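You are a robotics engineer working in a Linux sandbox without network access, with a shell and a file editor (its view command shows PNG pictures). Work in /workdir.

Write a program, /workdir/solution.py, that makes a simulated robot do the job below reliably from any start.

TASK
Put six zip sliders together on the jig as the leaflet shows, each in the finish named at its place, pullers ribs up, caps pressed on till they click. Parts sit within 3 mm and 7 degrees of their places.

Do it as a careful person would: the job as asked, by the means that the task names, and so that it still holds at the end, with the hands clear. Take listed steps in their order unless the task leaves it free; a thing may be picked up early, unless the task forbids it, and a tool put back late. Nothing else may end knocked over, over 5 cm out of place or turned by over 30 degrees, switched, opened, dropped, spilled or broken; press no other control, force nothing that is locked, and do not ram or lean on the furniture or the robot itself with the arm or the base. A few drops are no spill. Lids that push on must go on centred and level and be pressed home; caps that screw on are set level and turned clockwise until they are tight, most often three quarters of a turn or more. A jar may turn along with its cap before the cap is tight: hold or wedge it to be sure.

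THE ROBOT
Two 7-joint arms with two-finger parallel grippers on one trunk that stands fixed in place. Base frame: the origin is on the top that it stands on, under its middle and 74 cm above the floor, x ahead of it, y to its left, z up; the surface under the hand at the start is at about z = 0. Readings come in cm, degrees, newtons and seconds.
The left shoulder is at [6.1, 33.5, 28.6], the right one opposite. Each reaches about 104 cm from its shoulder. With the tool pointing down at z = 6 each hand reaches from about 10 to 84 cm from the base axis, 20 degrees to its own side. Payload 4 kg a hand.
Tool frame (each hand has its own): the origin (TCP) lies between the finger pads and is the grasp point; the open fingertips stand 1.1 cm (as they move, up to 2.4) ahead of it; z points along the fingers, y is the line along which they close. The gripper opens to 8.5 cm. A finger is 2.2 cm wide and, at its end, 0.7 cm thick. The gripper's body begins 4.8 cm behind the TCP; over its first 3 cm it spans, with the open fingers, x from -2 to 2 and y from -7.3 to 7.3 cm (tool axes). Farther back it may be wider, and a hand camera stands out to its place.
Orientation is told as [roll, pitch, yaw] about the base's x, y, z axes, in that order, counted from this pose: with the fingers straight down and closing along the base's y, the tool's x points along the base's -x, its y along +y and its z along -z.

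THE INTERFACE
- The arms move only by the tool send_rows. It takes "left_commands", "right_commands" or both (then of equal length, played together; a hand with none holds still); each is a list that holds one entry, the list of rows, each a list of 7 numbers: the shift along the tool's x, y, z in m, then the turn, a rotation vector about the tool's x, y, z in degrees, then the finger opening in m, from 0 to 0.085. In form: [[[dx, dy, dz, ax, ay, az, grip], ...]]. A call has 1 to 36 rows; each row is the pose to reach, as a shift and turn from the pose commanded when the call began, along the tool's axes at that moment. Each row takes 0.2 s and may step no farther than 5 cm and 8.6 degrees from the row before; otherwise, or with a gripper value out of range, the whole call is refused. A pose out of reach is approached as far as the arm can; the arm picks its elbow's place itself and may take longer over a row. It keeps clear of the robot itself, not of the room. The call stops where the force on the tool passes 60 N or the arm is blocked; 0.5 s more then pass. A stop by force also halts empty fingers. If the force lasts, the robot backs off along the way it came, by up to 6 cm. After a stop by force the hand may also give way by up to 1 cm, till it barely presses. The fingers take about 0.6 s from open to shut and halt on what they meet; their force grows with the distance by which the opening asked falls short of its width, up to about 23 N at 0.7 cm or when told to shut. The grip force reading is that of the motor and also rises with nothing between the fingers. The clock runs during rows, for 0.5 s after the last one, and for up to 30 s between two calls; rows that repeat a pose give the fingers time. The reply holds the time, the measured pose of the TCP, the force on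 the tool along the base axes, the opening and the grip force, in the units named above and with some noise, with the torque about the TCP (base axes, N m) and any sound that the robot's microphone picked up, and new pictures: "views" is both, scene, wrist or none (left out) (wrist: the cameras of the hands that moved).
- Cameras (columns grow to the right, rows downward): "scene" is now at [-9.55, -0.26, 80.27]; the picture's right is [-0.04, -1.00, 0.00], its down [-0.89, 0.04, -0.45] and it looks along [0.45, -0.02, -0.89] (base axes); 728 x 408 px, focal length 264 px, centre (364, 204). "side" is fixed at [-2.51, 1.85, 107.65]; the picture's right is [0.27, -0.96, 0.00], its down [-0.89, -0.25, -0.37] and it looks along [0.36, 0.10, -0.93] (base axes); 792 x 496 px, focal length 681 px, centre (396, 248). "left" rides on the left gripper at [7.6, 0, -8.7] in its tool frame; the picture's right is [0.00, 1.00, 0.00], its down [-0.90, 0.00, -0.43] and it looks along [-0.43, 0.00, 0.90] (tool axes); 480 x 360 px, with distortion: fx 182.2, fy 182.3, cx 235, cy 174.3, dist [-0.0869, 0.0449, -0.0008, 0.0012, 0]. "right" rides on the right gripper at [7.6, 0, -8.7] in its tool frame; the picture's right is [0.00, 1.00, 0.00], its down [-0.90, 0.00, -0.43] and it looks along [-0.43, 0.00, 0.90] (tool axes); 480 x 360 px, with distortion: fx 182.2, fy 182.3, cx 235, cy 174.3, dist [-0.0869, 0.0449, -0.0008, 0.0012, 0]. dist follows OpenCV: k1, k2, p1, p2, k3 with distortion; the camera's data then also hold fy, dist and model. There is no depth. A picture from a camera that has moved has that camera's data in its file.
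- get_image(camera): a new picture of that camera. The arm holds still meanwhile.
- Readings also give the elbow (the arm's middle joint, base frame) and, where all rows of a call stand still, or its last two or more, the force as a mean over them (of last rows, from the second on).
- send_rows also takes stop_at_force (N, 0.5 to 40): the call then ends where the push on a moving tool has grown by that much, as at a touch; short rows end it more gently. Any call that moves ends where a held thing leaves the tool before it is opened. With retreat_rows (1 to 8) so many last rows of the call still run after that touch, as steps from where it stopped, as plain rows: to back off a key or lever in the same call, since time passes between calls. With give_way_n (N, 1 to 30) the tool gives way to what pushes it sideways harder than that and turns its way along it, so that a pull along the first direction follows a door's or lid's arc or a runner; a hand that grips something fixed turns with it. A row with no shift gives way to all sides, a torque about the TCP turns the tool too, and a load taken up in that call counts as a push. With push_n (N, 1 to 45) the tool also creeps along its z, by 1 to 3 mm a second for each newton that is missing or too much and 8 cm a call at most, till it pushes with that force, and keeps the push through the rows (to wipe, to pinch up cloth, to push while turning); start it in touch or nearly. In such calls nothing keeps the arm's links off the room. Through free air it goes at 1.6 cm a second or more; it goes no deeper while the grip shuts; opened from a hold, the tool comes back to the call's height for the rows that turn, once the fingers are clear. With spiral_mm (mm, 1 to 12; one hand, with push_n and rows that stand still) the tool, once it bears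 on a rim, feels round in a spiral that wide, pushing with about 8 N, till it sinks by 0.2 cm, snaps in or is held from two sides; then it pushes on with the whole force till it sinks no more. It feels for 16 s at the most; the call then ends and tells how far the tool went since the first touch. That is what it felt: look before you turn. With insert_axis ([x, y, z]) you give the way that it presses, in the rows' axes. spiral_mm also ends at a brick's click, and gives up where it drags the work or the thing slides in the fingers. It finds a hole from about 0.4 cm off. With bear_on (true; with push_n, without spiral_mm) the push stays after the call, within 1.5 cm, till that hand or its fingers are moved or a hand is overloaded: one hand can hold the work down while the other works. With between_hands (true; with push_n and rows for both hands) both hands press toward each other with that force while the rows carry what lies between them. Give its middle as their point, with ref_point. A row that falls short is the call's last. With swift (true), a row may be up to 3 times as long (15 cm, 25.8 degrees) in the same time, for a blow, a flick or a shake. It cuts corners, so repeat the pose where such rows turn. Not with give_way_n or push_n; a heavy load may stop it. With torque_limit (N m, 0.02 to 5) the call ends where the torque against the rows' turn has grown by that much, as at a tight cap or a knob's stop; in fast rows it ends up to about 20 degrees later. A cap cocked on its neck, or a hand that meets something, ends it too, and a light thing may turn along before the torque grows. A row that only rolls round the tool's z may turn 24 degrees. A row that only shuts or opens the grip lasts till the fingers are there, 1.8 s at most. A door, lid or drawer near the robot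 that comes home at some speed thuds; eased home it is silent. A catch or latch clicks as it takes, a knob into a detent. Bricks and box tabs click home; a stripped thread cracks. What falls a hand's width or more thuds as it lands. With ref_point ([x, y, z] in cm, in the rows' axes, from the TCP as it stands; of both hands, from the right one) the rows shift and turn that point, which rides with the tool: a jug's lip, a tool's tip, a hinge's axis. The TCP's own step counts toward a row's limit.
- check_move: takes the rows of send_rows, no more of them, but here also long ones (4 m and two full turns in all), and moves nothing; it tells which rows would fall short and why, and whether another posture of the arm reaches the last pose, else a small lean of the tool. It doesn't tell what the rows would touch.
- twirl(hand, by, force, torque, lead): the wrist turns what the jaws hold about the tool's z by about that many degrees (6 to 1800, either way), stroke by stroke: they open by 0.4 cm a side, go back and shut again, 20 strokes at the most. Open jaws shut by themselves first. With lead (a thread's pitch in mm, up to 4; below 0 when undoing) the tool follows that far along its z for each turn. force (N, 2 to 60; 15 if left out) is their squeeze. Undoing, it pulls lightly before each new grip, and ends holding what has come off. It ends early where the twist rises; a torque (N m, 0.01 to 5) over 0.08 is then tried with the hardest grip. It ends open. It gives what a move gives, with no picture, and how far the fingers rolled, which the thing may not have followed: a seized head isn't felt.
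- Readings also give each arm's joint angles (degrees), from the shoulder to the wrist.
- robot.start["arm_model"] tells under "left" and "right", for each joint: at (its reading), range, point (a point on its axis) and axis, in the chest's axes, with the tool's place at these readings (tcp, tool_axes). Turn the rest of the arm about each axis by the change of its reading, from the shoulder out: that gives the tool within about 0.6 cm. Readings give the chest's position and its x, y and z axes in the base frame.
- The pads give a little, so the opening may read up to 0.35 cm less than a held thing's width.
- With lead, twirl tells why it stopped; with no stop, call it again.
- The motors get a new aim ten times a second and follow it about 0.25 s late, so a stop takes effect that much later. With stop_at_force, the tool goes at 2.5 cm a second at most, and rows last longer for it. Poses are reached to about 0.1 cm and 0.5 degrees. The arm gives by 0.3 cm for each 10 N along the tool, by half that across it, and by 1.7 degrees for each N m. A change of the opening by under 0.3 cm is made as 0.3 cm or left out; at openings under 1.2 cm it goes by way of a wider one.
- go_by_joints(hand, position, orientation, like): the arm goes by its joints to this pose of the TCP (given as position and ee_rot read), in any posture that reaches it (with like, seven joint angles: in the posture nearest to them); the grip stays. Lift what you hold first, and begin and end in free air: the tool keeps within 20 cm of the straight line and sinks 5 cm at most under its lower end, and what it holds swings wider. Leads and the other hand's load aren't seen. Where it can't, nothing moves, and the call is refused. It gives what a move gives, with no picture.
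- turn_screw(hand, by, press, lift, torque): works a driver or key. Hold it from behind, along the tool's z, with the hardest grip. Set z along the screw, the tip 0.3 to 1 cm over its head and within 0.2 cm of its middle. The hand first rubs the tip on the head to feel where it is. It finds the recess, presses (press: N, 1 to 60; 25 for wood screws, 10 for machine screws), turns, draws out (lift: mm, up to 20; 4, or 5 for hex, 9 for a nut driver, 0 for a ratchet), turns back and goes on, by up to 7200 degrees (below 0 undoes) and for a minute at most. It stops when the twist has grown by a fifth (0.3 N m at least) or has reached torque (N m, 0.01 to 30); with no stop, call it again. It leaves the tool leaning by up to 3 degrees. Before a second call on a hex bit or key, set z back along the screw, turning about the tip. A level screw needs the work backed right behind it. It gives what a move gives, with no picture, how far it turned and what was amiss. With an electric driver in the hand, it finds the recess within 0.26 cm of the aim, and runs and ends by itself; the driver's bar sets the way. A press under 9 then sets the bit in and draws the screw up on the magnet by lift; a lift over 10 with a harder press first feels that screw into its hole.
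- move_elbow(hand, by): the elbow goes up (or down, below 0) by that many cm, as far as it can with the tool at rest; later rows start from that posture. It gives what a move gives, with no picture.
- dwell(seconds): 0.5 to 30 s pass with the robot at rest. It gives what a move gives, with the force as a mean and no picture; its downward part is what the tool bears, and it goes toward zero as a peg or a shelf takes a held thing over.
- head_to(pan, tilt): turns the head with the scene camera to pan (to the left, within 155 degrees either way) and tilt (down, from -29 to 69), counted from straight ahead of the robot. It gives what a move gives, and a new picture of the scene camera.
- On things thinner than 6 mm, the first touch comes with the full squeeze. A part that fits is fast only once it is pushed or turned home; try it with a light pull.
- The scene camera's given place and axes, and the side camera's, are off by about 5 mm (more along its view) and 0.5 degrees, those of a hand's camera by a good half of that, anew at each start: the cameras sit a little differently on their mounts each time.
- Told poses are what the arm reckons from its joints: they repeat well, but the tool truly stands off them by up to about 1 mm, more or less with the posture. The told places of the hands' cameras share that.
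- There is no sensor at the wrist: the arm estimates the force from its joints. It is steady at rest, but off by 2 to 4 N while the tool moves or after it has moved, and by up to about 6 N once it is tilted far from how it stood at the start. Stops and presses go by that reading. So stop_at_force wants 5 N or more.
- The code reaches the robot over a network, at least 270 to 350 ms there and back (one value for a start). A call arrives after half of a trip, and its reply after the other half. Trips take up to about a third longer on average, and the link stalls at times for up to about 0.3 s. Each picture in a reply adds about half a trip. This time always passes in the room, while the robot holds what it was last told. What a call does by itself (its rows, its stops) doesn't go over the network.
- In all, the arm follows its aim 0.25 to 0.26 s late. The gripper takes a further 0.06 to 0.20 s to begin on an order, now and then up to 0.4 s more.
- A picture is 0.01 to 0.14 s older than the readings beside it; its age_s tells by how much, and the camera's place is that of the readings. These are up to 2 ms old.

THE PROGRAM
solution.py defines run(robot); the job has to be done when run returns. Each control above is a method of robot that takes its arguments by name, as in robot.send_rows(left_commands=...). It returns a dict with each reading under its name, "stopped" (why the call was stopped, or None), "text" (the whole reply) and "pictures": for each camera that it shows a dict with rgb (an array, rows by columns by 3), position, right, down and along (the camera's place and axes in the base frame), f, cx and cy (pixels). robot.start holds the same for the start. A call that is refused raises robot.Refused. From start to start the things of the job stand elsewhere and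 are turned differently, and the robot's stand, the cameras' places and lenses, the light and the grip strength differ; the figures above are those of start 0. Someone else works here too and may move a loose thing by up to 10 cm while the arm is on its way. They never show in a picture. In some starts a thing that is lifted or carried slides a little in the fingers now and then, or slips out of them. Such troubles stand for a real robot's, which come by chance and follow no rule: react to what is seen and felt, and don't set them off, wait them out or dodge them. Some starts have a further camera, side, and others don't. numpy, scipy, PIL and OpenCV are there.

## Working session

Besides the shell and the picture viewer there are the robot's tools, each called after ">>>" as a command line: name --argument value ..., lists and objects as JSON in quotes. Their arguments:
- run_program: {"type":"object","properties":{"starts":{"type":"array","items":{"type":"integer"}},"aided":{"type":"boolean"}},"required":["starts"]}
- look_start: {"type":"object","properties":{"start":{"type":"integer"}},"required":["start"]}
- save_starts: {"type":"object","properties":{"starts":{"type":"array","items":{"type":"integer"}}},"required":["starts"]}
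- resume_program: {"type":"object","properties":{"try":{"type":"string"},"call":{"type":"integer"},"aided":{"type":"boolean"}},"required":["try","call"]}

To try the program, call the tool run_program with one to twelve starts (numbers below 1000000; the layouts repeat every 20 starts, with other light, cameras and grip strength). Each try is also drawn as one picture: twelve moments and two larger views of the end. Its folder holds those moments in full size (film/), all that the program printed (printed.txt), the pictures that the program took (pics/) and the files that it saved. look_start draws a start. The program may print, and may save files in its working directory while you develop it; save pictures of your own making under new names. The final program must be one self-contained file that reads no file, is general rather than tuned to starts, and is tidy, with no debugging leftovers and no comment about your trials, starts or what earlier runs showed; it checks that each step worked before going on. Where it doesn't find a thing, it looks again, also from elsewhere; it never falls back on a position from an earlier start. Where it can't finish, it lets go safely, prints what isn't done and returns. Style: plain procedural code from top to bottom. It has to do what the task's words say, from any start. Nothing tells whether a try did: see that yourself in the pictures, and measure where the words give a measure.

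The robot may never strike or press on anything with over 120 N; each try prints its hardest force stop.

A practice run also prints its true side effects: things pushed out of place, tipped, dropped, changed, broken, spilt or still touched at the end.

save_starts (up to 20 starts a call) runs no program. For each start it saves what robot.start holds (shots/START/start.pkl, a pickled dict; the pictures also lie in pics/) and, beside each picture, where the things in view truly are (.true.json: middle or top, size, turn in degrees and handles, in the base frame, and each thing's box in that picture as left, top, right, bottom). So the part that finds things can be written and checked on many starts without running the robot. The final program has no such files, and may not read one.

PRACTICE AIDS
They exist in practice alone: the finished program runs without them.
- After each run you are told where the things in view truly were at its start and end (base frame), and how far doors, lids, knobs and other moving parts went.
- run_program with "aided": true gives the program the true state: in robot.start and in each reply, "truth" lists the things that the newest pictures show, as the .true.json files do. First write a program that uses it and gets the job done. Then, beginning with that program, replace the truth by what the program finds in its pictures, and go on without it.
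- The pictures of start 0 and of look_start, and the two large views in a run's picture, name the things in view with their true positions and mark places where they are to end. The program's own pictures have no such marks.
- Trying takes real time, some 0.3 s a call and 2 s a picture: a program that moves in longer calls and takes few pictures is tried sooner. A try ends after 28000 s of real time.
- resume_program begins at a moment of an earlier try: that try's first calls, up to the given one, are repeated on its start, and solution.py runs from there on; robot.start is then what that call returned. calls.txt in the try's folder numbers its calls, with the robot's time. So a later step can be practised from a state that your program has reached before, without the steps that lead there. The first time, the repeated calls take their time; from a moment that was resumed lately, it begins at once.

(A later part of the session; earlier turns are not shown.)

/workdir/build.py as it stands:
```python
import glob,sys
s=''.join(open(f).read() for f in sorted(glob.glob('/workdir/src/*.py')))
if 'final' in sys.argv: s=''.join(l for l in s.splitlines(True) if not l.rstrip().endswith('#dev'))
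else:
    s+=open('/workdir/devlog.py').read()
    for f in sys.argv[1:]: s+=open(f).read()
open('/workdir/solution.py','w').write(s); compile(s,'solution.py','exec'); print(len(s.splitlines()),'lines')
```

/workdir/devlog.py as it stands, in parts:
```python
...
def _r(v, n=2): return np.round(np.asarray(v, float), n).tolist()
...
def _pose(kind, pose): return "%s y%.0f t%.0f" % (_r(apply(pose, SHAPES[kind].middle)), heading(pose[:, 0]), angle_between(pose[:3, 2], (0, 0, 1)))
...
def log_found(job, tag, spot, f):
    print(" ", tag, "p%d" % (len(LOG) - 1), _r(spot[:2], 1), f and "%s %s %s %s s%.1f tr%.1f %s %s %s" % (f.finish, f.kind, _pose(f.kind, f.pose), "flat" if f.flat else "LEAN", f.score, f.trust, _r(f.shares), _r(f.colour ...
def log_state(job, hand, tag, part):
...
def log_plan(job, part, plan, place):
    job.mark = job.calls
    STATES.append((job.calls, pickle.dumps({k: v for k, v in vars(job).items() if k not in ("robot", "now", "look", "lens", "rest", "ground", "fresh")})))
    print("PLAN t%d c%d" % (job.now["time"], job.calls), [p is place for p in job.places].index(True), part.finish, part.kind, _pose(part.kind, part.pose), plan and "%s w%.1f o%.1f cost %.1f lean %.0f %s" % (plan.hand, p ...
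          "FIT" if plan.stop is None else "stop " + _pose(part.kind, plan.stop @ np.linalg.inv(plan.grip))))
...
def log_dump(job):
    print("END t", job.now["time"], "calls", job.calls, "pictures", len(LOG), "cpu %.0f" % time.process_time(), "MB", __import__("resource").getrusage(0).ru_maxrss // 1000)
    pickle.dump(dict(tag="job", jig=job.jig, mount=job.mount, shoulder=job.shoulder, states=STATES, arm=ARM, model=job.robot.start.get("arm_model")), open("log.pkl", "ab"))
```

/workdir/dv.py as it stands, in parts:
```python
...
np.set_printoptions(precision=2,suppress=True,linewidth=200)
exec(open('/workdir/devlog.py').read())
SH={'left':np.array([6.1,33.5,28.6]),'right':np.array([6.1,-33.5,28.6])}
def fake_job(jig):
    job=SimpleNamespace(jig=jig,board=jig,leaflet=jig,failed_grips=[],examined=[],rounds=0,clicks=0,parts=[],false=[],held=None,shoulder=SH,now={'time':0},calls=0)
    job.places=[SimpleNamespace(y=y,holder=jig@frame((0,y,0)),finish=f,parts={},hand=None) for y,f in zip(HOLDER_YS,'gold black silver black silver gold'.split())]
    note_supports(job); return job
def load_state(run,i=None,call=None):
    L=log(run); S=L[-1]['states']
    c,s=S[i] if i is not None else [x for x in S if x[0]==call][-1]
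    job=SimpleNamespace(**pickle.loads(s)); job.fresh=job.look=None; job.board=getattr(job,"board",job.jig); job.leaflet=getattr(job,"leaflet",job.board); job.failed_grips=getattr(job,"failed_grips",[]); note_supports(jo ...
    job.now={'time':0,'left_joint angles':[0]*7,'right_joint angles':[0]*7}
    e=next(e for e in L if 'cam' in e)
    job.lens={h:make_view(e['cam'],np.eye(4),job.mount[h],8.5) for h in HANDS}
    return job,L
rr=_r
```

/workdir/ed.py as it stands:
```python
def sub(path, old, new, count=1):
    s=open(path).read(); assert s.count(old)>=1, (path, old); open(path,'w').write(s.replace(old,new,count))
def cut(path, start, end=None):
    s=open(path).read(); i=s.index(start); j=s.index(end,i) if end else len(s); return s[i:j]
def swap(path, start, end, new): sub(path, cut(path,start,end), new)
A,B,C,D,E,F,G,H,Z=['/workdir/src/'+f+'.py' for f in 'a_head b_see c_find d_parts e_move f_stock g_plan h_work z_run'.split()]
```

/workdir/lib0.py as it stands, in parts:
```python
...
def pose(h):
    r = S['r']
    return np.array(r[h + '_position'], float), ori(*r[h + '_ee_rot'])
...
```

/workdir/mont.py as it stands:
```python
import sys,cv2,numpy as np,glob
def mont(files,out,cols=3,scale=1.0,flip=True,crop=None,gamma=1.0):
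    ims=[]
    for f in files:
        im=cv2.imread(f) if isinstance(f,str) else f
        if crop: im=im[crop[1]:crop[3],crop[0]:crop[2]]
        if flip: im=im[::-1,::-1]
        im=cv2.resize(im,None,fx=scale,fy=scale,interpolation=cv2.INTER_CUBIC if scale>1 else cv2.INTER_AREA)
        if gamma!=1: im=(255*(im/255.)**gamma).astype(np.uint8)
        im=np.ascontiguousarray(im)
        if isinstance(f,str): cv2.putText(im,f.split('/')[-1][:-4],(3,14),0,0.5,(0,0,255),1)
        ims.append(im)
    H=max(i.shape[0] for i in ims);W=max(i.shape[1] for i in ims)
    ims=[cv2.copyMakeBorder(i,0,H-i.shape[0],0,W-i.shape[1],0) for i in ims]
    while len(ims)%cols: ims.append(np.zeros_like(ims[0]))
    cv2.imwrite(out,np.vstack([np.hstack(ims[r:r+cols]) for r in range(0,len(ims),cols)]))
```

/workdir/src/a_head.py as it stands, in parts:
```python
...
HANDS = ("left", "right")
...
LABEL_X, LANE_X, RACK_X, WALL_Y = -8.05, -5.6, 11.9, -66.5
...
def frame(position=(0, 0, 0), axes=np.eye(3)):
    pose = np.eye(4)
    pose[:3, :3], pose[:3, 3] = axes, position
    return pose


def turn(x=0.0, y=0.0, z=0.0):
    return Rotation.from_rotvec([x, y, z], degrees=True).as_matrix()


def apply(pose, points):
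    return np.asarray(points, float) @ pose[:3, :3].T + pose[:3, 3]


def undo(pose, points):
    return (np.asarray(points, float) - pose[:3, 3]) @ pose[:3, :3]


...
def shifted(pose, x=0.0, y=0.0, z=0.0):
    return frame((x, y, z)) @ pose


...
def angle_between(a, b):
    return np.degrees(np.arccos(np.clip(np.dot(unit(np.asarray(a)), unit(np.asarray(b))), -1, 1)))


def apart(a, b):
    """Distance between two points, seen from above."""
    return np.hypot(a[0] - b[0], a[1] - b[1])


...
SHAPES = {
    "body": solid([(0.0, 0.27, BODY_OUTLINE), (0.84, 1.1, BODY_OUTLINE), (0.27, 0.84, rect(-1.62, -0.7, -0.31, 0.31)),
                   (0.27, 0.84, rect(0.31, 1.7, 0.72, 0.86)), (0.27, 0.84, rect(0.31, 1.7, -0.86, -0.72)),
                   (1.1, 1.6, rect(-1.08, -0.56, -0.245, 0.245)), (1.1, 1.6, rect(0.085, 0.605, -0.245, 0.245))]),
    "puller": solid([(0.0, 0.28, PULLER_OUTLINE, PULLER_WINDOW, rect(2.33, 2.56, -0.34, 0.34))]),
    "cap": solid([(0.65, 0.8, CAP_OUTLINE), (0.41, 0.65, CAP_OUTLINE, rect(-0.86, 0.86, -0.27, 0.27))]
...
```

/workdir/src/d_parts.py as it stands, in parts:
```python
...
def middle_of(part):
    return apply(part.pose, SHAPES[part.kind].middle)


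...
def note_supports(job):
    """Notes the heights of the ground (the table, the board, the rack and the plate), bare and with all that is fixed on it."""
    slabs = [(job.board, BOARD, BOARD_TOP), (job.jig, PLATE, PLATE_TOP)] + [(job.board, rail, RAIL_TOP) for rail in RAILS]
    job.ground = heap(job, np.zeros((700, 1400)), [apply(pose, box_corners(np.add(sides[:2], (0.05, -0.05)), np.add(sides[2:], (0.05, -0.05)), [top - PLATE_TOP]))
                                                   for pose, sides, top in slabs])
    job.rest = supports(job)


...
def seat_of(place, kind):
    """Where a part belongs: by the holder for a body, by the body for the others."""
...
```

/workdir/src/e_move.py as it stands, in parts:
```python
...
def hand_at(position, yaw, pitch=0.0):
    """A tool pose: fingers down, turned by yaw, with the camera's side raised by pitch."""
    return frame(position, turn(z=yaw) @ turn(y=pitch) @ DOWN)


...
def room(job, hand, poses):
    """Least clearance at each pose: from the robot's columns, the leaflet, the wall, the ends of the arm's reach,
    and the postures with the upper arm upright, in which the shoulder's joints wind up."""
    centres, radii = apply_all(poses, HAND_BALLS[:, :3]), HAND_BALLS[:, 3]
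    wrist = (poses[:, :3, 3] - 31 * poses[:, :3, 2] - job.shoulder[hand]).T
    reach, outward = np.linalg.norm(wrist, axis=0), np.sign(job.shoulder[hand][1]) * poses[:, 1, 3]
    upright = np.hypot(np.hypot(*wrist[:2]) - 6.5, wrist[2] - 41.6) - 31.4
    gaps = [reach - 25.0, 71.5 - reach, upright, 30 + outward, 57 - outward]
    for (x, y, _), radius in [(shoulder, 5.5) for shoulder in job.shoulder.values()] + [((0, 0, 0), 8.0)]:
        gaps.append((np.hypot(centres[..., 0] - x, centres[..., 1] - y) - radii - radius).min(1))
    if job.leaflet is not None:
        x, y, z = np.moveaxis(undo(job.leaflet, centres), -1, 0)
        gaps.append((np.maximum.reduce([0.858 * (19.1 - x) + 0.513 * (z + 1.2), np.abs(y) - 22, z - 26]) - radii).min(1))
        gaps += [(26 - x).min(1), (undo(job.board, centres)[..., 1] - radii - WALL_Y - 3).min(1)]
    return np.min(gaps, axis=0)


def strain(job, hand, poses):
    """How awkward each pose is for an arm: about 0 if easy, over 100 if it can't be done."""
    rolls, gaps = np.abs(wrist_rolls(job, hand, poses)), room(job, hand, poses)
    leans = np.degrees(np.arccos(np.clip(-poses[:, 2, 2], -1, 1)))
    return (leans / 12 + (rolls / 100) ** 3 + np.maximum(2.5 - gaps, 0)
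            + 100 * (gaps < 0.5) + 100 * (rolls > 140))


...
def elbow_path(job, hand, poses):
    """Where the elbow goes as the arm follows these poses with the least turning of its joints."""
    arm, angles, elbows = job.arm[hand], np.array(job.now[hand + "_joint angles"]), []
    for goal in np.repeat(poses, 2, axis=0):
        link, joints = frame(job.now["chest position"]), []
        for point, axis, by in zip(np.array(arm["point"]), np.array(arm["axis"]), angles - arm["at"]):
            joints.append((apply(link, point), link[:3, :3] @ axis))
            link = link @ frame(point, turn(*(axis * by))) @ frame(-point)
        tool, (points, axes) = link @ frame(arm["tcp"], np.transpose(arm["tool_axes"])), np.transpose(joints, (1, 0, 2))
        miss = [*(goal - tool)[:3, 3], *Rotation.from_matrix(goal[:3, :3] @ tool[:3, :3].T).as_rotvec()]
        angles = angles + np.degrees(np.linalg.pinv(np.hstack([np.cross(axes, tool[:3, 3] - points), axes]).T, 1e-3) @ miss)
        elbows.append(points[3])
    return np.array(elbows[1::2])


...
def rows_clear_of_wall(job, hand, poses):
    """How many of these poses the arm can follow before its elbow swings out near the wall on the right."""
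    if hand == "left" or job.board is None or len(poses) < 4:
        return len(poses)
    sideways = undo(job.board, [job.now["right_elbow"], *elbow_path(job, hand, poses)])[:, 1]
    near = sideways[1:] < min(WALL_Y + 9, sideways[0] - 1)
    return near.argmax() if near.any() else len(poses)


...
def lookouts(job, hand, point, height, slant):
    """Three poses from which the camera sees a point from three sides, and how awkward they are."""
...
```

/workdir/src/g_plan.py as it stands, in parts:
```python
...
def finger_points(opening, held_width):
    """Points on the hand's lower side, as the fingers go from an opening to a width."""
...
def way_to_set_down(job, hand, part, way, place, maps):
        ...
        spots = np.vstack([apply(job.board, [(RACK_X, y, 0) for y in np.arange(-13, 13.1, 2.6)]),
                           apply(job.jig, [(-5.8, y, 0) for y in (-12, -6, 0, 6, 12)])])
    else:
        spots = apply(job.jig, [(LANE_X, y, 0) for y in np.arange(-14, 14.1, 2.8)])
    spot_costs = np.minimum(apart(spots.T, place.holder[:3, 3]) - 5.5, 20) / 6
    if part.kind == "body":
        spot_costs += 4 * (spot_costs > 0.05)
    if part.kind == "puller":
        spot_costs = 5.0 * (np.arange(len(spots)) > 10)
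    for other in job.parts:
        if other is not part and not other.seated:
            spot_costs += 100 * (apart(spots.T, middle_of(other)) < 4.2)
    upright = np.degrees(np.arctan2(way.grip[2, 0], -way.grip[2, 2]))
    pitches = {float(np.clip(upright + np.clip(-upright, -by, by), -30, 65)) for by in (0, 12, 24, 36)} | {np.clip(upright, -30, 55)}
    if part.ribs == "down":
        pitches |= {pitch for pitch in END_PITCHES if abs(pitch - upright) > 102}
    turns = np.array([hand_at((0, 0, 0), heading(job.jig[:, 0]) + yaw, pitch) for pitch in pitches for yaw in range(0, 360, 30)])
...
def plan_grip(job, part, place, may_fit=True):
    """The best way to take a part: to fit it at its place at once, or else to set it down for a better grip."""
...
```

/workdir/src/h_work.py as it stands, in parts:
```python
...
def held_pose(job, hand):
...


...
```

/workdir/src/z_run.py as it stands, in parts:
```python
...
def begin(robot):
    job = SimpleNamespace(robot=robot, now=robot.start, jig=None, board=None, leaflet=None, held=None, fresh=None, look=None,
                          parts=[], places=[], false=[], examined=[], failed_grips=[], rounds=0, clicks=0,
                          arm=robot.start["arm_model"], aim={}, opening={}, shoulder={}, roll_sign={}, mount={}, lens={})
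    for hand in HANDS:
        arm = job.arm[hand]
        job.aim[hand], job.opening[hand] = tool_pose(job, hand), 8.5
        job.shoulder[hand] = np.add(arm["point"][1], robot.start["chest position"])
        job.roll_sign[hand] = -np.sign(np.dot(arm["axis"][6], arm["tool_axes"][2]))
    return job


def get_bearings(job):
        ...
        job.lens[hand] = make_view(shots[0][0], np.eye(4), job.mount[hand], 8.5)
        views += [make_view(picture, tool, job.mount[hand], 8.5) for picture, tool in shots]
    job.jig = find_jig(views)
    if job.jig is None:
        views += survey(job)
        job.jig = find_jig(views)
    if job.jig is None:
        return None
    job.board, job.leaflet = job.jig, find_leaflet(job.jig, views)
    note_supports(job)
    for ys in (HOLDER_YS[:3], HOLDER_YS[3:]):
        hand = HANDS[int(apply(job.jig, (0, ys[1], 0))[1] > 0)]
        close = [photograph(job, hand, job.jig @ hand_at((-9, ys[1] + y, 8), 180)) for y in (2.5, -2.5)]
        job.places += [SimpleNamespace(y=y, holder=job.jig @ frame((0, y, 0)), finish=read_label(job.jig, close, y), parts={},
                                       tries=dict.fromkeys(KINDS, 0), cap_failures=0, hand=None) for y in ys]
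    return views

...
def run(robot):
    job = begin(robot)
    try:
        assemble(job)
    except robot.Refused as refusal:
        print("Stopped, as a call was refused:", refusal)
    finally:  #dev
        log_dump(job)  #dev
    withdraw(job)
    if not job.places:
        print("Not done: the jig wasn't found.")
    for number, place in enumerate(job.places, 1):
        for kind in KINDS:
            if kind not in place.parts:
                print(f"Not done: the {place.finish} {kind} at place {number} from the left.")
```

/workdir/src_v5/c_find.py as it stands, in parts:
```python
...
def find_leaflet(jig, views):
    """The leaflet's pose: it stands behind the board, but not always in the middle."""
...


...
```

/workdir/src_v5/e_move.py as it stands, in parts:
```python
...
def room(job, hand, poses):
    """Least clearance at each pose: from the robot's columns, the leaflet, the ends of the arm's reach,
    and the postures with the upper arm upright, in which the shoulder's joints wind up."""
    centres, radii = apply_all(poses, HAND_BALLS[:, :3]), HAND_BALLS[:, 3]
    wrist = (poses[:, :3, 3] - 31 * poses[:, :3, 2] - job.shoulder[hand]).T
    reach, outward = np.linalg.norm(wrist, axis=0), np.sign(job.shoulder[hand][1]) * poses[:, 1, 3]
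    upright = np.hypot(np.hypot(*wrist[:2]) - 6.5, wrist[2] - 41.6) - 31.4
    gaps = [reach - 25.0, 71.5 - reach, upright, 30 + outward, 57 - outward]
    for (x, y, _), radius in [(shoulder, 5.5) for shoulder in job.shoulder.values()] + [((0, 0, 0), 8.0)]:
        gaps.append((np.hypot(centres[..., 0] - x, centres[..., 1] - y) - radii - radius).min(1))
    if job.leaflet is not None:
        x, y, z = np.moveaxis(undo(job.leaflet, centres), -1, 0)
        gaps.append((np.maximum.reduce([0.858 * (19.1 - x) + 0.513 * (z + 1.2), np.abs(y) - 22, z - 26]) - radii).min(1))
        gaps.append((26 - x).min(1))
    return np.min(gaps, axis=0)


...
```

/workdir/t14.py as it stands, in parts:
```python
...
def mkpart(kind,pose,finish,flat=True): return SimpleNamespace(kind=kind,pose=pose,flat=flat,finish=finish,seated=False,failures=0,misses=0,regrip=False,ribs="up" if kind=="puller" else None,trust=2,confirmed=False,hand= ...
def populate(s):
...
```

```bash
cd /workdir; python - <<'E'
from ed import *
sub(E,'frame(job.now["chest position"])','frame(job.chest)')
sub(E,'''    if hand == "left" or job.board is None or len(poses) < 4:
        return len(poses)
    sideways = undo(job.board, [job.now["right_elbow"], *elbow_path(job, hand, poses)])[:, 1]
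    near = sideways[1:] < min(WALL_Y + 9, sideways[0] - 1)
''','''    if hand == "left" or len(poses) < 4:
        return len(poses)
    near = elbow_path(job, hand, poses)[:, 1] < min(job.wall + 9, job.now["right_elbow"][1] - 1)
''')
sub(E,'''        gaps += [(26 - x).min(1), (undo(job.board, centres)[..., 1] - radii - WALL_Y - 3).min(1)]
''','''        gaps.append((26 - x).min(1))
''')
sub(E,'upright, 30 + outward, 57 - outward]','upright, 30 + outward, 57 - outward, (centres[..., 1] - radii - job.wall - 2).min(1)]')
sub(Z,'''arm=robot.start["arm_model"], aim={}, opening={},''','''arm=robot.start["arm_model"], chest=robot.start["chest position"], wall=WALL_Y + 8.5,
                          aim={}, opening={},''')
sub(Z,'robot.start["chest position"])','job.chest)')
sub(Z,'''    job.board, job.leaflet = job.jig, find_leaflet(job.jig, views)''','''    job.board, job.leaflet, job.wall = job.jig, find_leaflet(job.jig, views), job.jig[1, 3] + WALL_Y''')
sub('/workdir/dv.py','job=SimpleNamespace(jig=jig,','job=SimpleNamespace(wall=jig[1,3]+WALL_Y,jig=jig,')
sub('/workdir/dv.py','job.failed_grips=getattr(job,"failed_grips",[]);','job.failed_grips=getattr(job,"failed_grips",[]); job.wall=job.board[1,3]+WALL_Y; job.chest=[0,0,28.56]; job.arm=L[-1].get("model"); [setattr(p,"ribs",getattr(p,"ribs","up" if p.kind=="puller" else None)) for p in job.parts];')
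E
cat > t43.py <<'E'
# flipped pullers on the rack
from t14 import *
rng=np.random.default_rng(int(sys.argv[1]))
for n in range(int(sys.argv[2])):
    s=rng.integers(20); job=populate(s); P=[p for p in job.parts if p.kind=='puller']; keep=rng.integers(1,7)
    gone=[P[i] for i in rng.permutation(len(P))[keep:]]; job.parts=[p for p in job.parts if not any(p is g for g in gone) and p.kind!='body']
    p=[q for q in job.parts if q.kind=='puller'][rng.integers(keep)]; p.ribs='down'
    for pl in job.places:
        b=mkpart('body',seat_of(pl,'body'),pl.finish); b.seated=True; pl.parts['body']=b; job.parts.append(b)
    note_supports(job); t0=time.time(); plan=plan_grip(job,p,job.places[rng.integers(6)])
    ly=plan and plan.stop@np.linalg.inv(plan.grip)
    print(s,job.jig[:2,3].round(0),keep,rr(undo(job.jig,middle_of(p)),1),plan and '%s w%.1f cost %.0f lean %.0f corner z %.2f -> %s t%.0f lean %.0f low %.2f'%(plan.hand,plan.width,plan.cost,angle_between(plan.pose[:3,2],(0,0,-1)),apply(plan.pose,finger_points(6.4,6))[:,2].min(),rr(undo(job.jig,ly[:3,3]),1),angle_between(ly[:3,2],(0,0,1)),angle_between(plan.stop[:3,2],(0,0,-1)),apply(ly,SHAPES['puller'].points)[:,2].min()),'%.0fs'%(time.time()-t0),flush=True)
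E
(python t43.py 0 12 > /tmp/a.txt & python t43.py 1 12 > /tmp/b.txt; wait); cat /tmp/a.txt /tmp/b.txt
```

```text
17 [33. -6.] 4 [11.7, 13.1, 0.0] left w6.0 cost 22 lean 68 corner z 1.18 -> [11.9, 7.9, 0.8] t110 lean 42 low 1.84 2s
16 [33.  4.] 4 [11.7, 13.1, 0.0] left w6.0 cost 22 lean 42 corner z 1.21 -> [11.9, -13.1, 0.7] t110 lean 68 low 1.74 2s
13 [ 33. -12.] 1 [11.7, -2.6, 0.0] left w6.0 cost 22 lean 62 corner z 1.19 -> [11.9, 10.5, 0.8] t104 lean 42 low 1.84 2s
17 [33. -6.] 1 [11.7, 2.7, 0.0] left w6.0 cost 22 lean 62 corner z 1.19 -> [11.9, 5.3, 0.8] t104 lean 42 low 1.84 2s
0 [33.  4.] 1 [11.7, -7.7, 0.0] left w6.0 cost 22 lean 62 corner z 1.19 -> [11.9, -5.1, 0.8] t104 lean 42 low 1.84 2s
15 [33. -6.] 3 [11.7, -7.6, 0.0] left w6.0 cost 21 lean 62 corner z 1.19 -> [11.9, 13.1, 0.8] t104 lean 42 low 1.84 2s
7 [33. -6.] 6 [11.7, -13.1, 0.0] right w6.0 cost 23 lean 68 corner z 1.18 -> [11.9, -13.1, 0.7] t110 lean 42 low 1.74 2s
9 [28. -2.] 5 [11.7, 2.7, 0.0] left w6.0 cost 22 lean 62 corner z 1.19 -> [11.9, 2.7, 0.8] t104 lean 42 low 1.84 2s
6 [33. -6.] 5 [11.7, 13.1, 0.0] left w6.0 cost 22 lean 68 corner z 1.18 -> [11.9, 13.1, 0.8] t110 lean 42 low 1.84 2s
5 [28.  9.] 2 [11.7, 13.1, 0.0] left w6.0 cost 22 lean 42 corner z 1.21 -> [11.9, -13.1, 0.8] t110 lean 68 low 1.84 2s
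17 [33. -6.] 1 [11.7, -7.6, 0.0] left w6.0 cost 21 lean 62 corner z 1.19 -> [11.9, 5.3, 0.8] t104 lean 42 low 1.84 2s
15 [33. -6.] 5 [11.7, -13.1, 0.0] left w6.0 cost 22 lean 62 corner z 1.19 -> [11.9, 7.9, 0.8] t104 lean 42 low 1.84 2s
9 [28. -2.] 4 [11.7, -2.6, 0.0] left w6.0 cost 22 lean 62 corner z 1.19 -> [11.9, -2.5, 0.8] t104 lean 42 low 1.84 2s
5 [28.  9.] 5 [11.7, 7.7, 0.0] left w6.0 cost 23 lean 42 corner z 1.21 -> [11.9, 7.7, 0.8] t110 lean 68 low 1.84 2s
15 [33. -6.] 6 [11.7, 7.7, 0.0] left w6.0 cost 22 lean 68 corner z 1.18 -> [11.9, 7.9, 0.8] t110 lean 42 low 1.84 2s
2 [33. -6.] 3 [11.7, 7.7, 0.0] left w6.0 cost 22 lean 42 corner z 1.21 -> [11.9, -10.5, 0.7] t110 lean 68 low 1.74 2s
5 [28.  9.] 1 [11.7, -2.6, 0.0] left w6.0 cost 22 lean 42 corner z 1.21 -> [11.9, -13.1, 0.8] t110 lean 68 low 1.84 2s
10 [ 33. -12.] 6 [11.7, 13.1, 0.0] left w6.0 cost 21 lean 68 corner z 1.18 -> [11.9, 13.1, 0.8] t110 lean 42 low 1.84 2s
5 [28.  9.] 1 [11.7, -2.6, 0.0] left w6.0 cost 22 lean 42 corner z 1.21 -> [11.9, -13.1, 0.8] t110 lean 68 low 1.84 2s
18 [28.  4.] 3 [11.7, -7.7, 0.0] left w6.0 cost 22 lean 62 corner z 1.19 -> [11.9, -7.7, 0.8] t104 lean 42 low 1.84 2s
4 [33. -6.] 4 [11.7, -2.6, 0.0] right w6.0 cost 23 lean 62 corner z 1.19 -> [11.9, -2.7, 0.8] t104 lean 42 low 1.77 2s
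1 [28. -2.] 1 [11.7, -2.6, 0.0] left w6.0 cost 22 lean 62 corner z 1.19 -> [11.9, -2.5, 0.8] t104 lean 42 low 1.84 2s
3 [33.  4.] 4 [11.7, 13.1, 0.0] left w6.0 cost 22 lean 42 corner z 1.21 -> [11.9, -5.3, 0.7] t110 lean 68 low 1.74 2s
16 [33.  4.] 6 [11.7, 7.7, 0.0] left w6.0 cost 22 lean 68 corner z 1.18 -> [11.9, 7.9, 0.8] t110 lean 42 low 1.84 2s
```

```bash
cd /workdir; python - <<'E'
from ed import *
sub(G,'spot_costs = 5.0 * (np.arange(len(spots)) > 10)','spot_costs = 5.0 * (np.arange(len(spots)) > 10) + apart(spots.T, middle_of(part)) / 8')
sub(Z,'''    except robot.Refused as refusal:
        print("Stopped, as a call was refused:", refusal)
    finally:  #dev
        log_dump(job)  #dev
''','''    except Exception as trouble:
        print("Stopped early:", repr(trouble))
        __import__("traceback").print_exc(file=__import__("sys").stdout)  #dev
    log_dump(job)  #dev
''')
sub('/workdir/devlog.py','''_r(f.colour, 1), _truth''','''_r(f.colour, 1) + ([] if np.isnan(f.ribs) else ["ribs", round(float(f.ribs), 1)]), _truth''')
sub('/workdir/devlog.py','part.finish, part.kind, _pose(part.kind, part.pose), plan and','part.finish, part.kind, *[part.ribs] * (part.kind == "puller" and part.ribs != "up"), _pose(part.kind, part.pose), plan and')
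sub('/workdir/devlog.py','"ground", "fresh")','"ground", "fresh", "arm")')
E
cat > stress2.py <<'E'


_rng = np.random.default_rng()
_skim, _move, _plan_grip = skim, move, plan_grip
DROP, DONE = [], {}
def plan_grip(job, part, place, may_fit=True):
    if part.kind == "puller" and part.ribs == "up" and ("flip", id(place)) not in DONE and sum(DONE[k] for k in DONE if k[0] == "flip") < 1:
        DONE["flip", id(place)] = _rng.random() < 0.35
        if DONE["flip", id(place)]:
            print("  STRESS flip", part.finish); part.ribs = "down"
    return _plan_grip(job, part, place, may_fit)
def skim(job, plan, goal):
    way = _skim(job, plan, goal); kind = job.held.kind
    if _rng.random() < {"body": 0.25, "puller": 0.25, "cap": 0.45}[kind] and len(way) > 6 and DONE.get((kind,), 0) < {"body": 1, "puller": 2, "cap": 2}[kind] and angle_between(plan.pose[:3, 2], (0, 0, -1)) < 20 and job.held.pose[2, 2] > 0.9 and job.held.ribs != "down":
        DONE[kind,] = DONE.get((kind,), 0) + 1
        DROP.append(plan)
    return way
def move(job, hand, goals=(), *a, **k):
    if not DROP:
        return _move(job, hand, goals, *a, **k)
    plan = DROP.pop()
    i = int(_rng.integers(2, len(goals) - 3))
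    _move(job, hand, goals[:i])
    if job.held.kind != "puller":
        middle = undo(job.held.grip, SHAPES[job.held.kind].middle)
        for pitch in (55, 40, 25, 0):
            pose = shifted(goals[i] @ frame(middle, turn(y=pitch)) @ frame(-middle), z=_rng.uniform(1.0, 2.5))
            if strain(job, hand, pose[None])[0] < 30: break
        _move(job, hand, [shifted(goals[i], z=1.0), pose])
        print("  STRESS drop", job.held.finish, job.held.kind, _pose(job.held.kind, held_pose(job, hand)))
        _move(job, hand, opening=plan.width + 1.3, hold=3)
    else:
        print("  STRESS drop", job.held.finish, job.held.kind, _pose(job.held.kind, held_pose(job, hand)))
        _move(job, hand, goals[i:i + 3], opening=plan.width + 1.3)
    _move(job, hand, [shifted(job.aim[hand], z=1.5)])
    _move(job, hand, opening=0.0, hold=3)
    return False
E
python build.py stress2.py; cat > t44.py <<'E'
from dv import *
job,L=load_state('runs/026_start98',i=12)
A=L[-1]['arm']; S=[a for a in A if a[1]=='right']; t0=time.time();n=0
for a,b in list(zip(S,S[1:]))[:200]:
    if b[5] is None or len(b[5])<10: continue
    job.now={'right_joint angles':a[3],'right_elbow':a[4]}
    e=elbow_path(job,'right',list(b[5].astype(float))); n+=1
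    if n<6: print(e[-1],b[4],rows_clear_of_wall(job,'right',list(b[5].astype(float))))
print((time.time()-t0)/n)
p=next(p for p in job.parts if p.kind=='puller' and not p.seated)
for h in HANDS:
    P,c=lookouts(job,h,middle_of(p),14.5,0.6*p.pose[:3,0]); e=undo(p.pose,(P@job.mount[h])[:,:3,3]); print(h,c,e[:,0]/e[:,2])
print(hand_at((0,0,0),0)@frame((0,0,0),turn(y=30))-hand_at((0,0,0),0,30))
E
python t44.py
```

```text
1859 lines
[ 15.3  -24.41  68.7 ] [15.52, -24.71, 68.69] 22
[ 19.17 -29.9   68.42] [19.3, -29.7, 68.4] 13
[ 18.81 -26.59  68.14] [19.01, -26.4, 68.09] 16
[ 10.45 -22.72  69.13] [10.49, -23.2, 69.18] 11
[ 16.89 -25.05  68.43] [16.81, -24.8, 68.4] 12
0.00712514382142287
left 2.720647810451258 [0.24 0.22 0.73]
right 2.4132828811961033 [0.27 0.81 0.8 ]
[[0. 0. 0. 0.]
 [0. 0. 0. 0.]
 [0. 0. 0. 0.]
 [0. 0. 0. 0.]]
```

>>> run_program --starts '[105,109,103,111,114,117,118,100,112,108]' --aided true

```text
start 105: the program ran to its end; ended at 2724 s after 754 calls; force stops 0; side effects: none; picture: runs/027_start105/film.png
truly, at the start (base frame, cm): gold slider body middle [18.9, 29.2, 1.7], turned -162.0 degrees; gold slider puller middle [39.5, 16.2, 1.9], turned -93.0 degrees; black slider body middle [26.7, 47.0, 0.8], turned 1.0 degrees; black slider puller middle [39.5, -4.6, 1.9], turned -92.0 degrees; silver slider body middle [18.9, 43.1, 0.8], turned -73.0 degrees; silver slider puller middle [39.5, 21.6, 1.9], turned -88.0 degrees; black slider body middle [37.0, 31.1, 1.7], turned -92.0 degrees; black slider puller middle [39.5, 11.2, 1.9], turned -89.0 degrees; silver slider body middle [42.5, 38.3, 1.7], turned 4.0 degrees; silver slider puller middle [39.5, 0.9, 1.9], turned -87.0 degrees; gold slider body middle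 [34.4, 45.6, 0.8], turned 47.0 degrees; gold slider puller middle [39.5, 5.9, 1.9], turned -91.0 degrees; gold slider cap middle [32.6, -14.5, 1.3], turned 128.0 degrees; black slider cap middle [14.9, -24.9, 0.5], turned 14.0 degrees; silver slider cap middle [29.5, -20.3, 1.3], turned -93.0 degrees; black slider cap middle [26.9, -15.5, 1.3], turned 52.0 degrees
truly, at the end (base frame, cm): gold slider body middle [25.9, 22.5, 2.7], turned -89.0 degrees; gold slider puller middle [39.2, 16.3, 1.9], turned -91.0 degrees; black slider body middle [26.1, 5.7, 2.7], turned -90.0 degrees; black slider puller middle [39.6, -4.6, 1.9], turned -92.0 degrees; silver slider body middle [26.1, 0.1, 2.7], turned -90.0 degrees; silver slider puller middle [39.6, 24.4, 1.0], turned -89.0 degrees; black slider body middle [26.1, 17.0, 2.7], turned -90.0 degrees; black slider puller middle [28.8, 16.9, 3.2], turned -90.0 degrees; silver slider body middle [26.1, 11.3, 2.7], turned -89.0 degrees; silver slider puller middle [28.7, 11.3, 3.2], turned -89.0 degrees; gold slider body middle [26.0, -5.5, 2.7], turned -91.0 degrees; gold slider puller middle [28.5, 22.5, 3.2], turned -89.0 degrees; gold slider cap middle [25.7, 22.5, 3.4], turned 91.0 degrees; black slider cap middle [14.9, -24.9, 0.5], turned 14.0 degrees; silver slider cap middle [29.5, -20.3, 1.3], turned -93.0 degrees; black slider cap middle [26.9, -15.5, 1.3], turned 52.0 degrees
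] y-2 t0 left w1.7 o3.3 cost 0.4 lean 0 FIT
  holder [ 0.01 -0.02 -0.  ] [0.44 0.45 0.45]
  check 0.06 [0.65]
  shut c709 [23.62, 0.07, 4.47] F [1.5, 0.1, -0.4] w 1.76 
  lined up c710 [23.64, 0.11, 4.47] F [1.5, 1.3, 0.9] w 1.76 
  slid short 0.01 c711 [27.5, 0.11, 4.46] F [-3.4, 1.5, 2.9] w 1.76 
  seat p352 body [0.02, 0.03, 0.0] [-0.0, 0.0, -0.2] s6.4 [0.62, 0.53, 0.58] T[s [0.08, -0.03, -0.0] y0 t0]
  holder [ 0.05 -0.02 -0.  ] [0.59 0.5  0.52]
PLAN t2616 c717 1 black puller [39.48, 11.14, 1.91] y1 t0 left w1.7 o3.3 cost 6.5 lean 15 FIT
  holder [ 0.06 -0.02  0.  ] [0.37 0.58 0.51]
  seat p355 body [-0.03, 0.01, 0.0] [-0.0, -0.0, 0.3] s4.8 [0.61, 0.51, 0.61] T[b [-0.1, 0.09, -0.0] y0 t0]
  check 0.09 [0.63]
  shut c724 [39.93, 11.19, 4.23] F [1.1, -0.2, -0.2] w 1.68 
  laid c728 [29.12, 16.87, 5.53] F [0.4, 2.5, -2.6] w 1.68 
  seat p359 puller [0.08, -0.09, 0.06] [-0.3, 2.9, 0.2] s5.3 [0.53, 0.46, 0.37] T[b [-0.01, 0.1, -0.0] y0 t0]
  holder [ 0.07 -0.    0.  ] [0.33 0.59 0.42]
  seat p359 body [0.02, -0.02, -0.0] [-0.0, 0.0, -0.7] s3.3 [0.74, 0.53, 0.66] T[b [-0.05, 0.11, -0.0] y0 t0]
PLAN t2658 c733 2 silver puller [39.48, 21.56, 1.91] y2 t0 left w1.7 o3.3 cost 6.5 lean 15 FIT
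  holder [ 0.07 -0.11  0.  ] [0.46 0.54 0.62]
  seat p362 body [-0.05, 0.03, 0.0] [-0.0, -0.0, -0.1] s5.5 [0.56, 0.5, 0.68] T[s [0.05, 0.06, -0.0] y1 t0]
  check 0.16 [0.17]
  again p366 [39.5, 21.6] gold puller [38.68, 20.15, 1.76] y90 t90 LEAN s3.5 tr0.6 [0.75, 0.31, 0.38] [0.7, -1.1, 'ribs', 1.0] 
lost silver puller [39.5, 21.6, 1.9]
PLAN t2679 c740 2 silver puller [39.46, 0.83, 1.88] y2 t0 left w1.7 o3.3 cost 6.6 lean 15 FIT
  check 0.07 [0.77]
  shut c744 [39.88, 0.79, 4.2] F [1.1, -1.0, -0.4] w 1.68 
  laid c748 [29.06, 11.27, 5.59] F [1.6, 3.4, 3.6] w 1.68 
  seat p370 puller [0.01, -0.02, -0.0] [-0.8, 0.4, 1.4] s7.2 [0.67, 0.53, 0.49] T[s [0.01, 0.11, 0.06] y1 t0]
  holder [-0.01 -0.08 -0.  ] [0.53 0.45 0.48]
  seat p370 body [0.02, 0.02, 0.0] [-0.0, -0.0, 0.7] s3.8 [0.45, 0.59, 0.75] T[s [0.04, 0.04, -0.0] y1 t0]
END t 2719.3 calls 753 pictures 371 cpu 1080 MB 413
Not done: the black cap at place 2 from the left.
Not done: the silver cap at place 3 from the left.
Not done: the black puller at place 4 from the left.
Not done: the black cap at place 4 from the left.
Not done: the silver puller at place 5 from the left.
Not done: the silver cap at place 5 from the left.
Not done: the gold puller at place 6 from the left.
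Not done: the gold cap at place 6 from the left.

start 109: the program ran to its end; ended at 2222 s after 836 calls; force stops 0; side effects: none; picture: runs/027_start109/film.png
truly, at the start (base frame, cm): gold slider body middle [29.5, 21.1, 1.7], turned -78.0 degrees; gold slider puller middle [39.5, 6.2, 1.9], turned -93.0 degrees; black slider body middle [26.6, 37.3, 0.8], turned 172.0 degrees; black slider puller middle [39.5, -14.6, 1.9], turned -92.0 degrees; silver slider body middle [43.1, 22.2, 1.7], turned -168.0 degrees; silver slider puller middle [39.5, 11.6, 1.9], turned -88.0 degrees; black slider body middle [14.2, 18.1, 1.1], turned 88.0 degrees; black slider puller middle [39.5, 1.1, 1.9], turned -89.0 degrees; silver slider body middle [20.9, 20.3, 1.7], turned -132.0 degrees; silver slider puller middle [39.5, -9.2, 1.9], turned -87.0 degrees; gold slider body middle [30.0, 32.1, 1.5], turned -6.0 degrees; gold slider puller middle [39.5, -4.1, 1.9], turned -91.0 degrees; gold slider cap middle [37.0, -24.1, 1.3], turned -83.0 degrees; black slider cap middle [14.8, -30.6, 0.5], turned 25.0 degrees; silver slider cap middle [30.9, -26.2, 1.3], turned 15.0 degrees; black slider cap middle [26.0, -21.2, 1.3], turned -176.0 degrees
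truly, at the end (base frame, cm): gold slider body middle [26.1, 12.5, 2.7], turned -90.0 degrees; gold slider puller middle [28.7, 12.5, 3.2], turned -90.0 degrees; black slider body middle [26.1, 6.9, 2.7], turned -90.0 degrees; black slider puller middle [28.7, 6.9, 3.2], turned -90.0 degrees; silver slider body middle [25.9, -9.9, 2.7], turned -90.0 degrees; silver slider puller middle [28.7, 1.3, 3.2], turned -90.0 degrees; black slider body middle [26.0, -4.2, 2.7], turned -90.0 degrees; black slider puller middle [28.7, -4.3, 3.2], turned -89.0 degrees; silver slider body middle [26.1, 1.4, 2.7], turned -90.0 degrees; silver slider puller middle [28.7, -9.8, 3.2], turned -90.0 degrees; gold slider body middle [26.1, -15.5, 2.7], turned -90.0 degrees; gold slider puller middle [28.8, -15.5, 3.2], turned -90.0 degrees; gold slider cap middle [25.8, 12.5, 3.4], turned -90.0 degrees; black slider cap middle [25.8, -4.2, 3.4], turned 89.0 degrees; silver slider cap middle [25.7, -9.9, 3.4], turned -90.0 degrees; black slider cap middle [25.8, 6.9, 3.4], turned -90.0 degrees
[21.87, -12.48, 2.32] y-1 t0 flat s3.1 tr1.7 [0.64, 0.7, 0.73] [1.6, -0.3] 
PLAN t2050 c766 5 gold cap [21.87, -12.48, 2.32] y-1 t0 right w0.9 o2.5 cost 0.5 lean 0 FIT
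  holder [-0.    0.04 -0.  ] [0.41 0.42 0.46]
  seat p288 body [-0.03, -0.05, 0.0] [0.0, 0.0, 1.3] s6.4 [0.62, 0.66, 0.63] T[g [-0.02, -0.06, -0.0] y2 t0]
  seat p288 puller [0.09, -0.02, 0.03] [0.1, 1.6, -0.9] s10.1 [0.69, 0.72, 0.62] T[g [-0.04, -0.08, 0.03] y0 t0]
  check 0.06 [0.69]
  shut c773 [21.89, -12.42, 4.48] F [-1.5, 0.9, 3.2] w 0.91 
  set (0, 0) 0.12 c779 [25.75, -15.45, 5.68] F [0.4, -0.1, 4.9] w 0.91 
  press 0.30: 0.11 c784 [25.76, -15.39, 6.32] F [-1.1, -0.9, 13.7] w 0.0 
  !! call 785 ['heard: snap']
  press 0.70: -0.00 c785 [25.72, -15.4, 6.21] F [-2.7, -2.8, 23.1] w 0.0 SNAP
PLAN t2091 c786 3 black cap [14.78, -30.61, 0.4] y99 t90 right w2.1 o3.7 cost 52.1 lean 40 stop [22.18, -4.24, 2.41] y120 t100
  check 0.13 [0.74]
  shut c790 [15.56, -30.49, 2.6] F [1.0, 0.3, 2.4] w 2.07 
  put down c793 [22.46, -4.1, 4.69] F [-0.6, 0.9, 1.6] w 2.07 
  again p293 [22.1, -4.3] black cap [22.11, -4.24, 2.3] y122 t90 LEAN s3.0 tr1.4 [0.26, 0.58, 0.55] [0.2, -0.7] T[b [0.19, -0.06, 0.1] y115 t90]
PLAN t2122 c798 3 black cap [22.11, -4.24, 2.3] y122 t90 left w2.1 o3.7 cost 25.4 lean 10 stop [22.18, -7.04, 2.66] y150 t25
  check 0.17 [0.7]
  shut c804 [21.52, -4.66, 4.59] F [-1.0, -1.4, 1.0] w 2.13 
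  put down c807 [23.06, -5.55, 4.24] F [-0.6, 2.5, 1.9] w 2.13 
  elbow left [-15.0, 73.4, -62.7, 125.8, 23.5, 10.9, 75.2] [44.58, 44.3, 41.1]
  !! call 811 left [24.1, -3.73, 7.42] aim [24.0, -3.7, 7.5] None ['left hand out of reach, approached as far as the arm can: row 1']
  elbow now [15.2, 49.7, -14.1, 126.5, -78.9, 44.9, 171.9] [37.0, 25.11, 55.9]
  again p297 [22.2, -7.1] black cap [22.41, -6.74, 2.29] y149 t0 flat s2.7 tr1.7 [0.56, 0.66, 0.63] [0.1, -0.8] T[b [-0.11, -0.06, 0.01] y-31 t0]
PLAN t2170 c814 3 black cap [22.41, -6.74, 2.29] y149 t0 left w0.9 o2.0 cost 2.4 lean 0 FIT
  check 0.05 [0.69]
  shut c818 [22.33, -6.79, 4.54] F [-1.5, 1.2, 3.2] w 0.91 
  set (0, 0) 0.41 c825 [25.87, -4.23, 6.06] F [-2.5, 0.9, 11.8] w 0.91 
  press 0.30: 0.05 c830 [25.9, -4.22, 6.26] F [-0.5, -0.8, 10.2] w 0.0 
  press 0.70: 0.02 c831 [25.9, -4.25, 6.23] F [-0.1, -0.4, 16.2] w 0.0 
  !! call 832 ['heard: snap']
  press 0.95: -0.09 c832 [25.92, -4.21, 6.12] F [-1.0, 1.2, 20.9] w 0.0 SNAP
END t 2209.4 calls 833 pictures 299 cpu 174 MB 375
  by joints left [33.3, 27.9, 74.2, 107.3, -28.8, 67.5, 31.0]

start 103: the program ran to its end; ended at 1702 s after 647 calls; force stops 0; side effects: none; picture: runs/027_start103/film.png
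truly, at the start (base frame, cm): gold slider body middle [42.3, 33.6, 1.7], turned -172.0 degrees; gold slider puller middle [44.5, 11.2, 1.9], turned -93.0 degrees; black slider body middle [25.9, 41.2, 0.8], turned -98.0 degrees; black slider puller middle [44.5, -9.6, 1.9], turned -92.0 degrees; silver slider body middle [20.4, 35.4, 1.5], turned 137.0 degrees; silver slider puller middle [44.5, 16.6, 1.9], turned -88.0 degrees; black slider body middle [19.4, 13.1, 1.3], turned 69.0 degrees; black slider puller middle [44.5, 6.2, 1.9], turned -89.0 degrees; silver slider body middle [25.8, 25.1, 1.7], turned -175.0 degrees; silver slider puller middle [44.5, -4.1, 1.9], turned -87.0 degrees; gold slider body middle [37.0, 37.9, 1.3], turned -69.0 degrees; gold slider puller middle [44.5, 0.9, 1.9], turned -91.0 degrees; gold slider cap middle [42.2, -20.0, 1.3], turned 15.0 degrees; black slider cap middle [29.2, -29.1, 1.3], turned 98.0 degrees; silver slider cap middle [32.7, -22.2, 1.3], turned -57.0 degrees; black slider cap middle [34.5, -19.1, 1.3], turned -79.0 degrees
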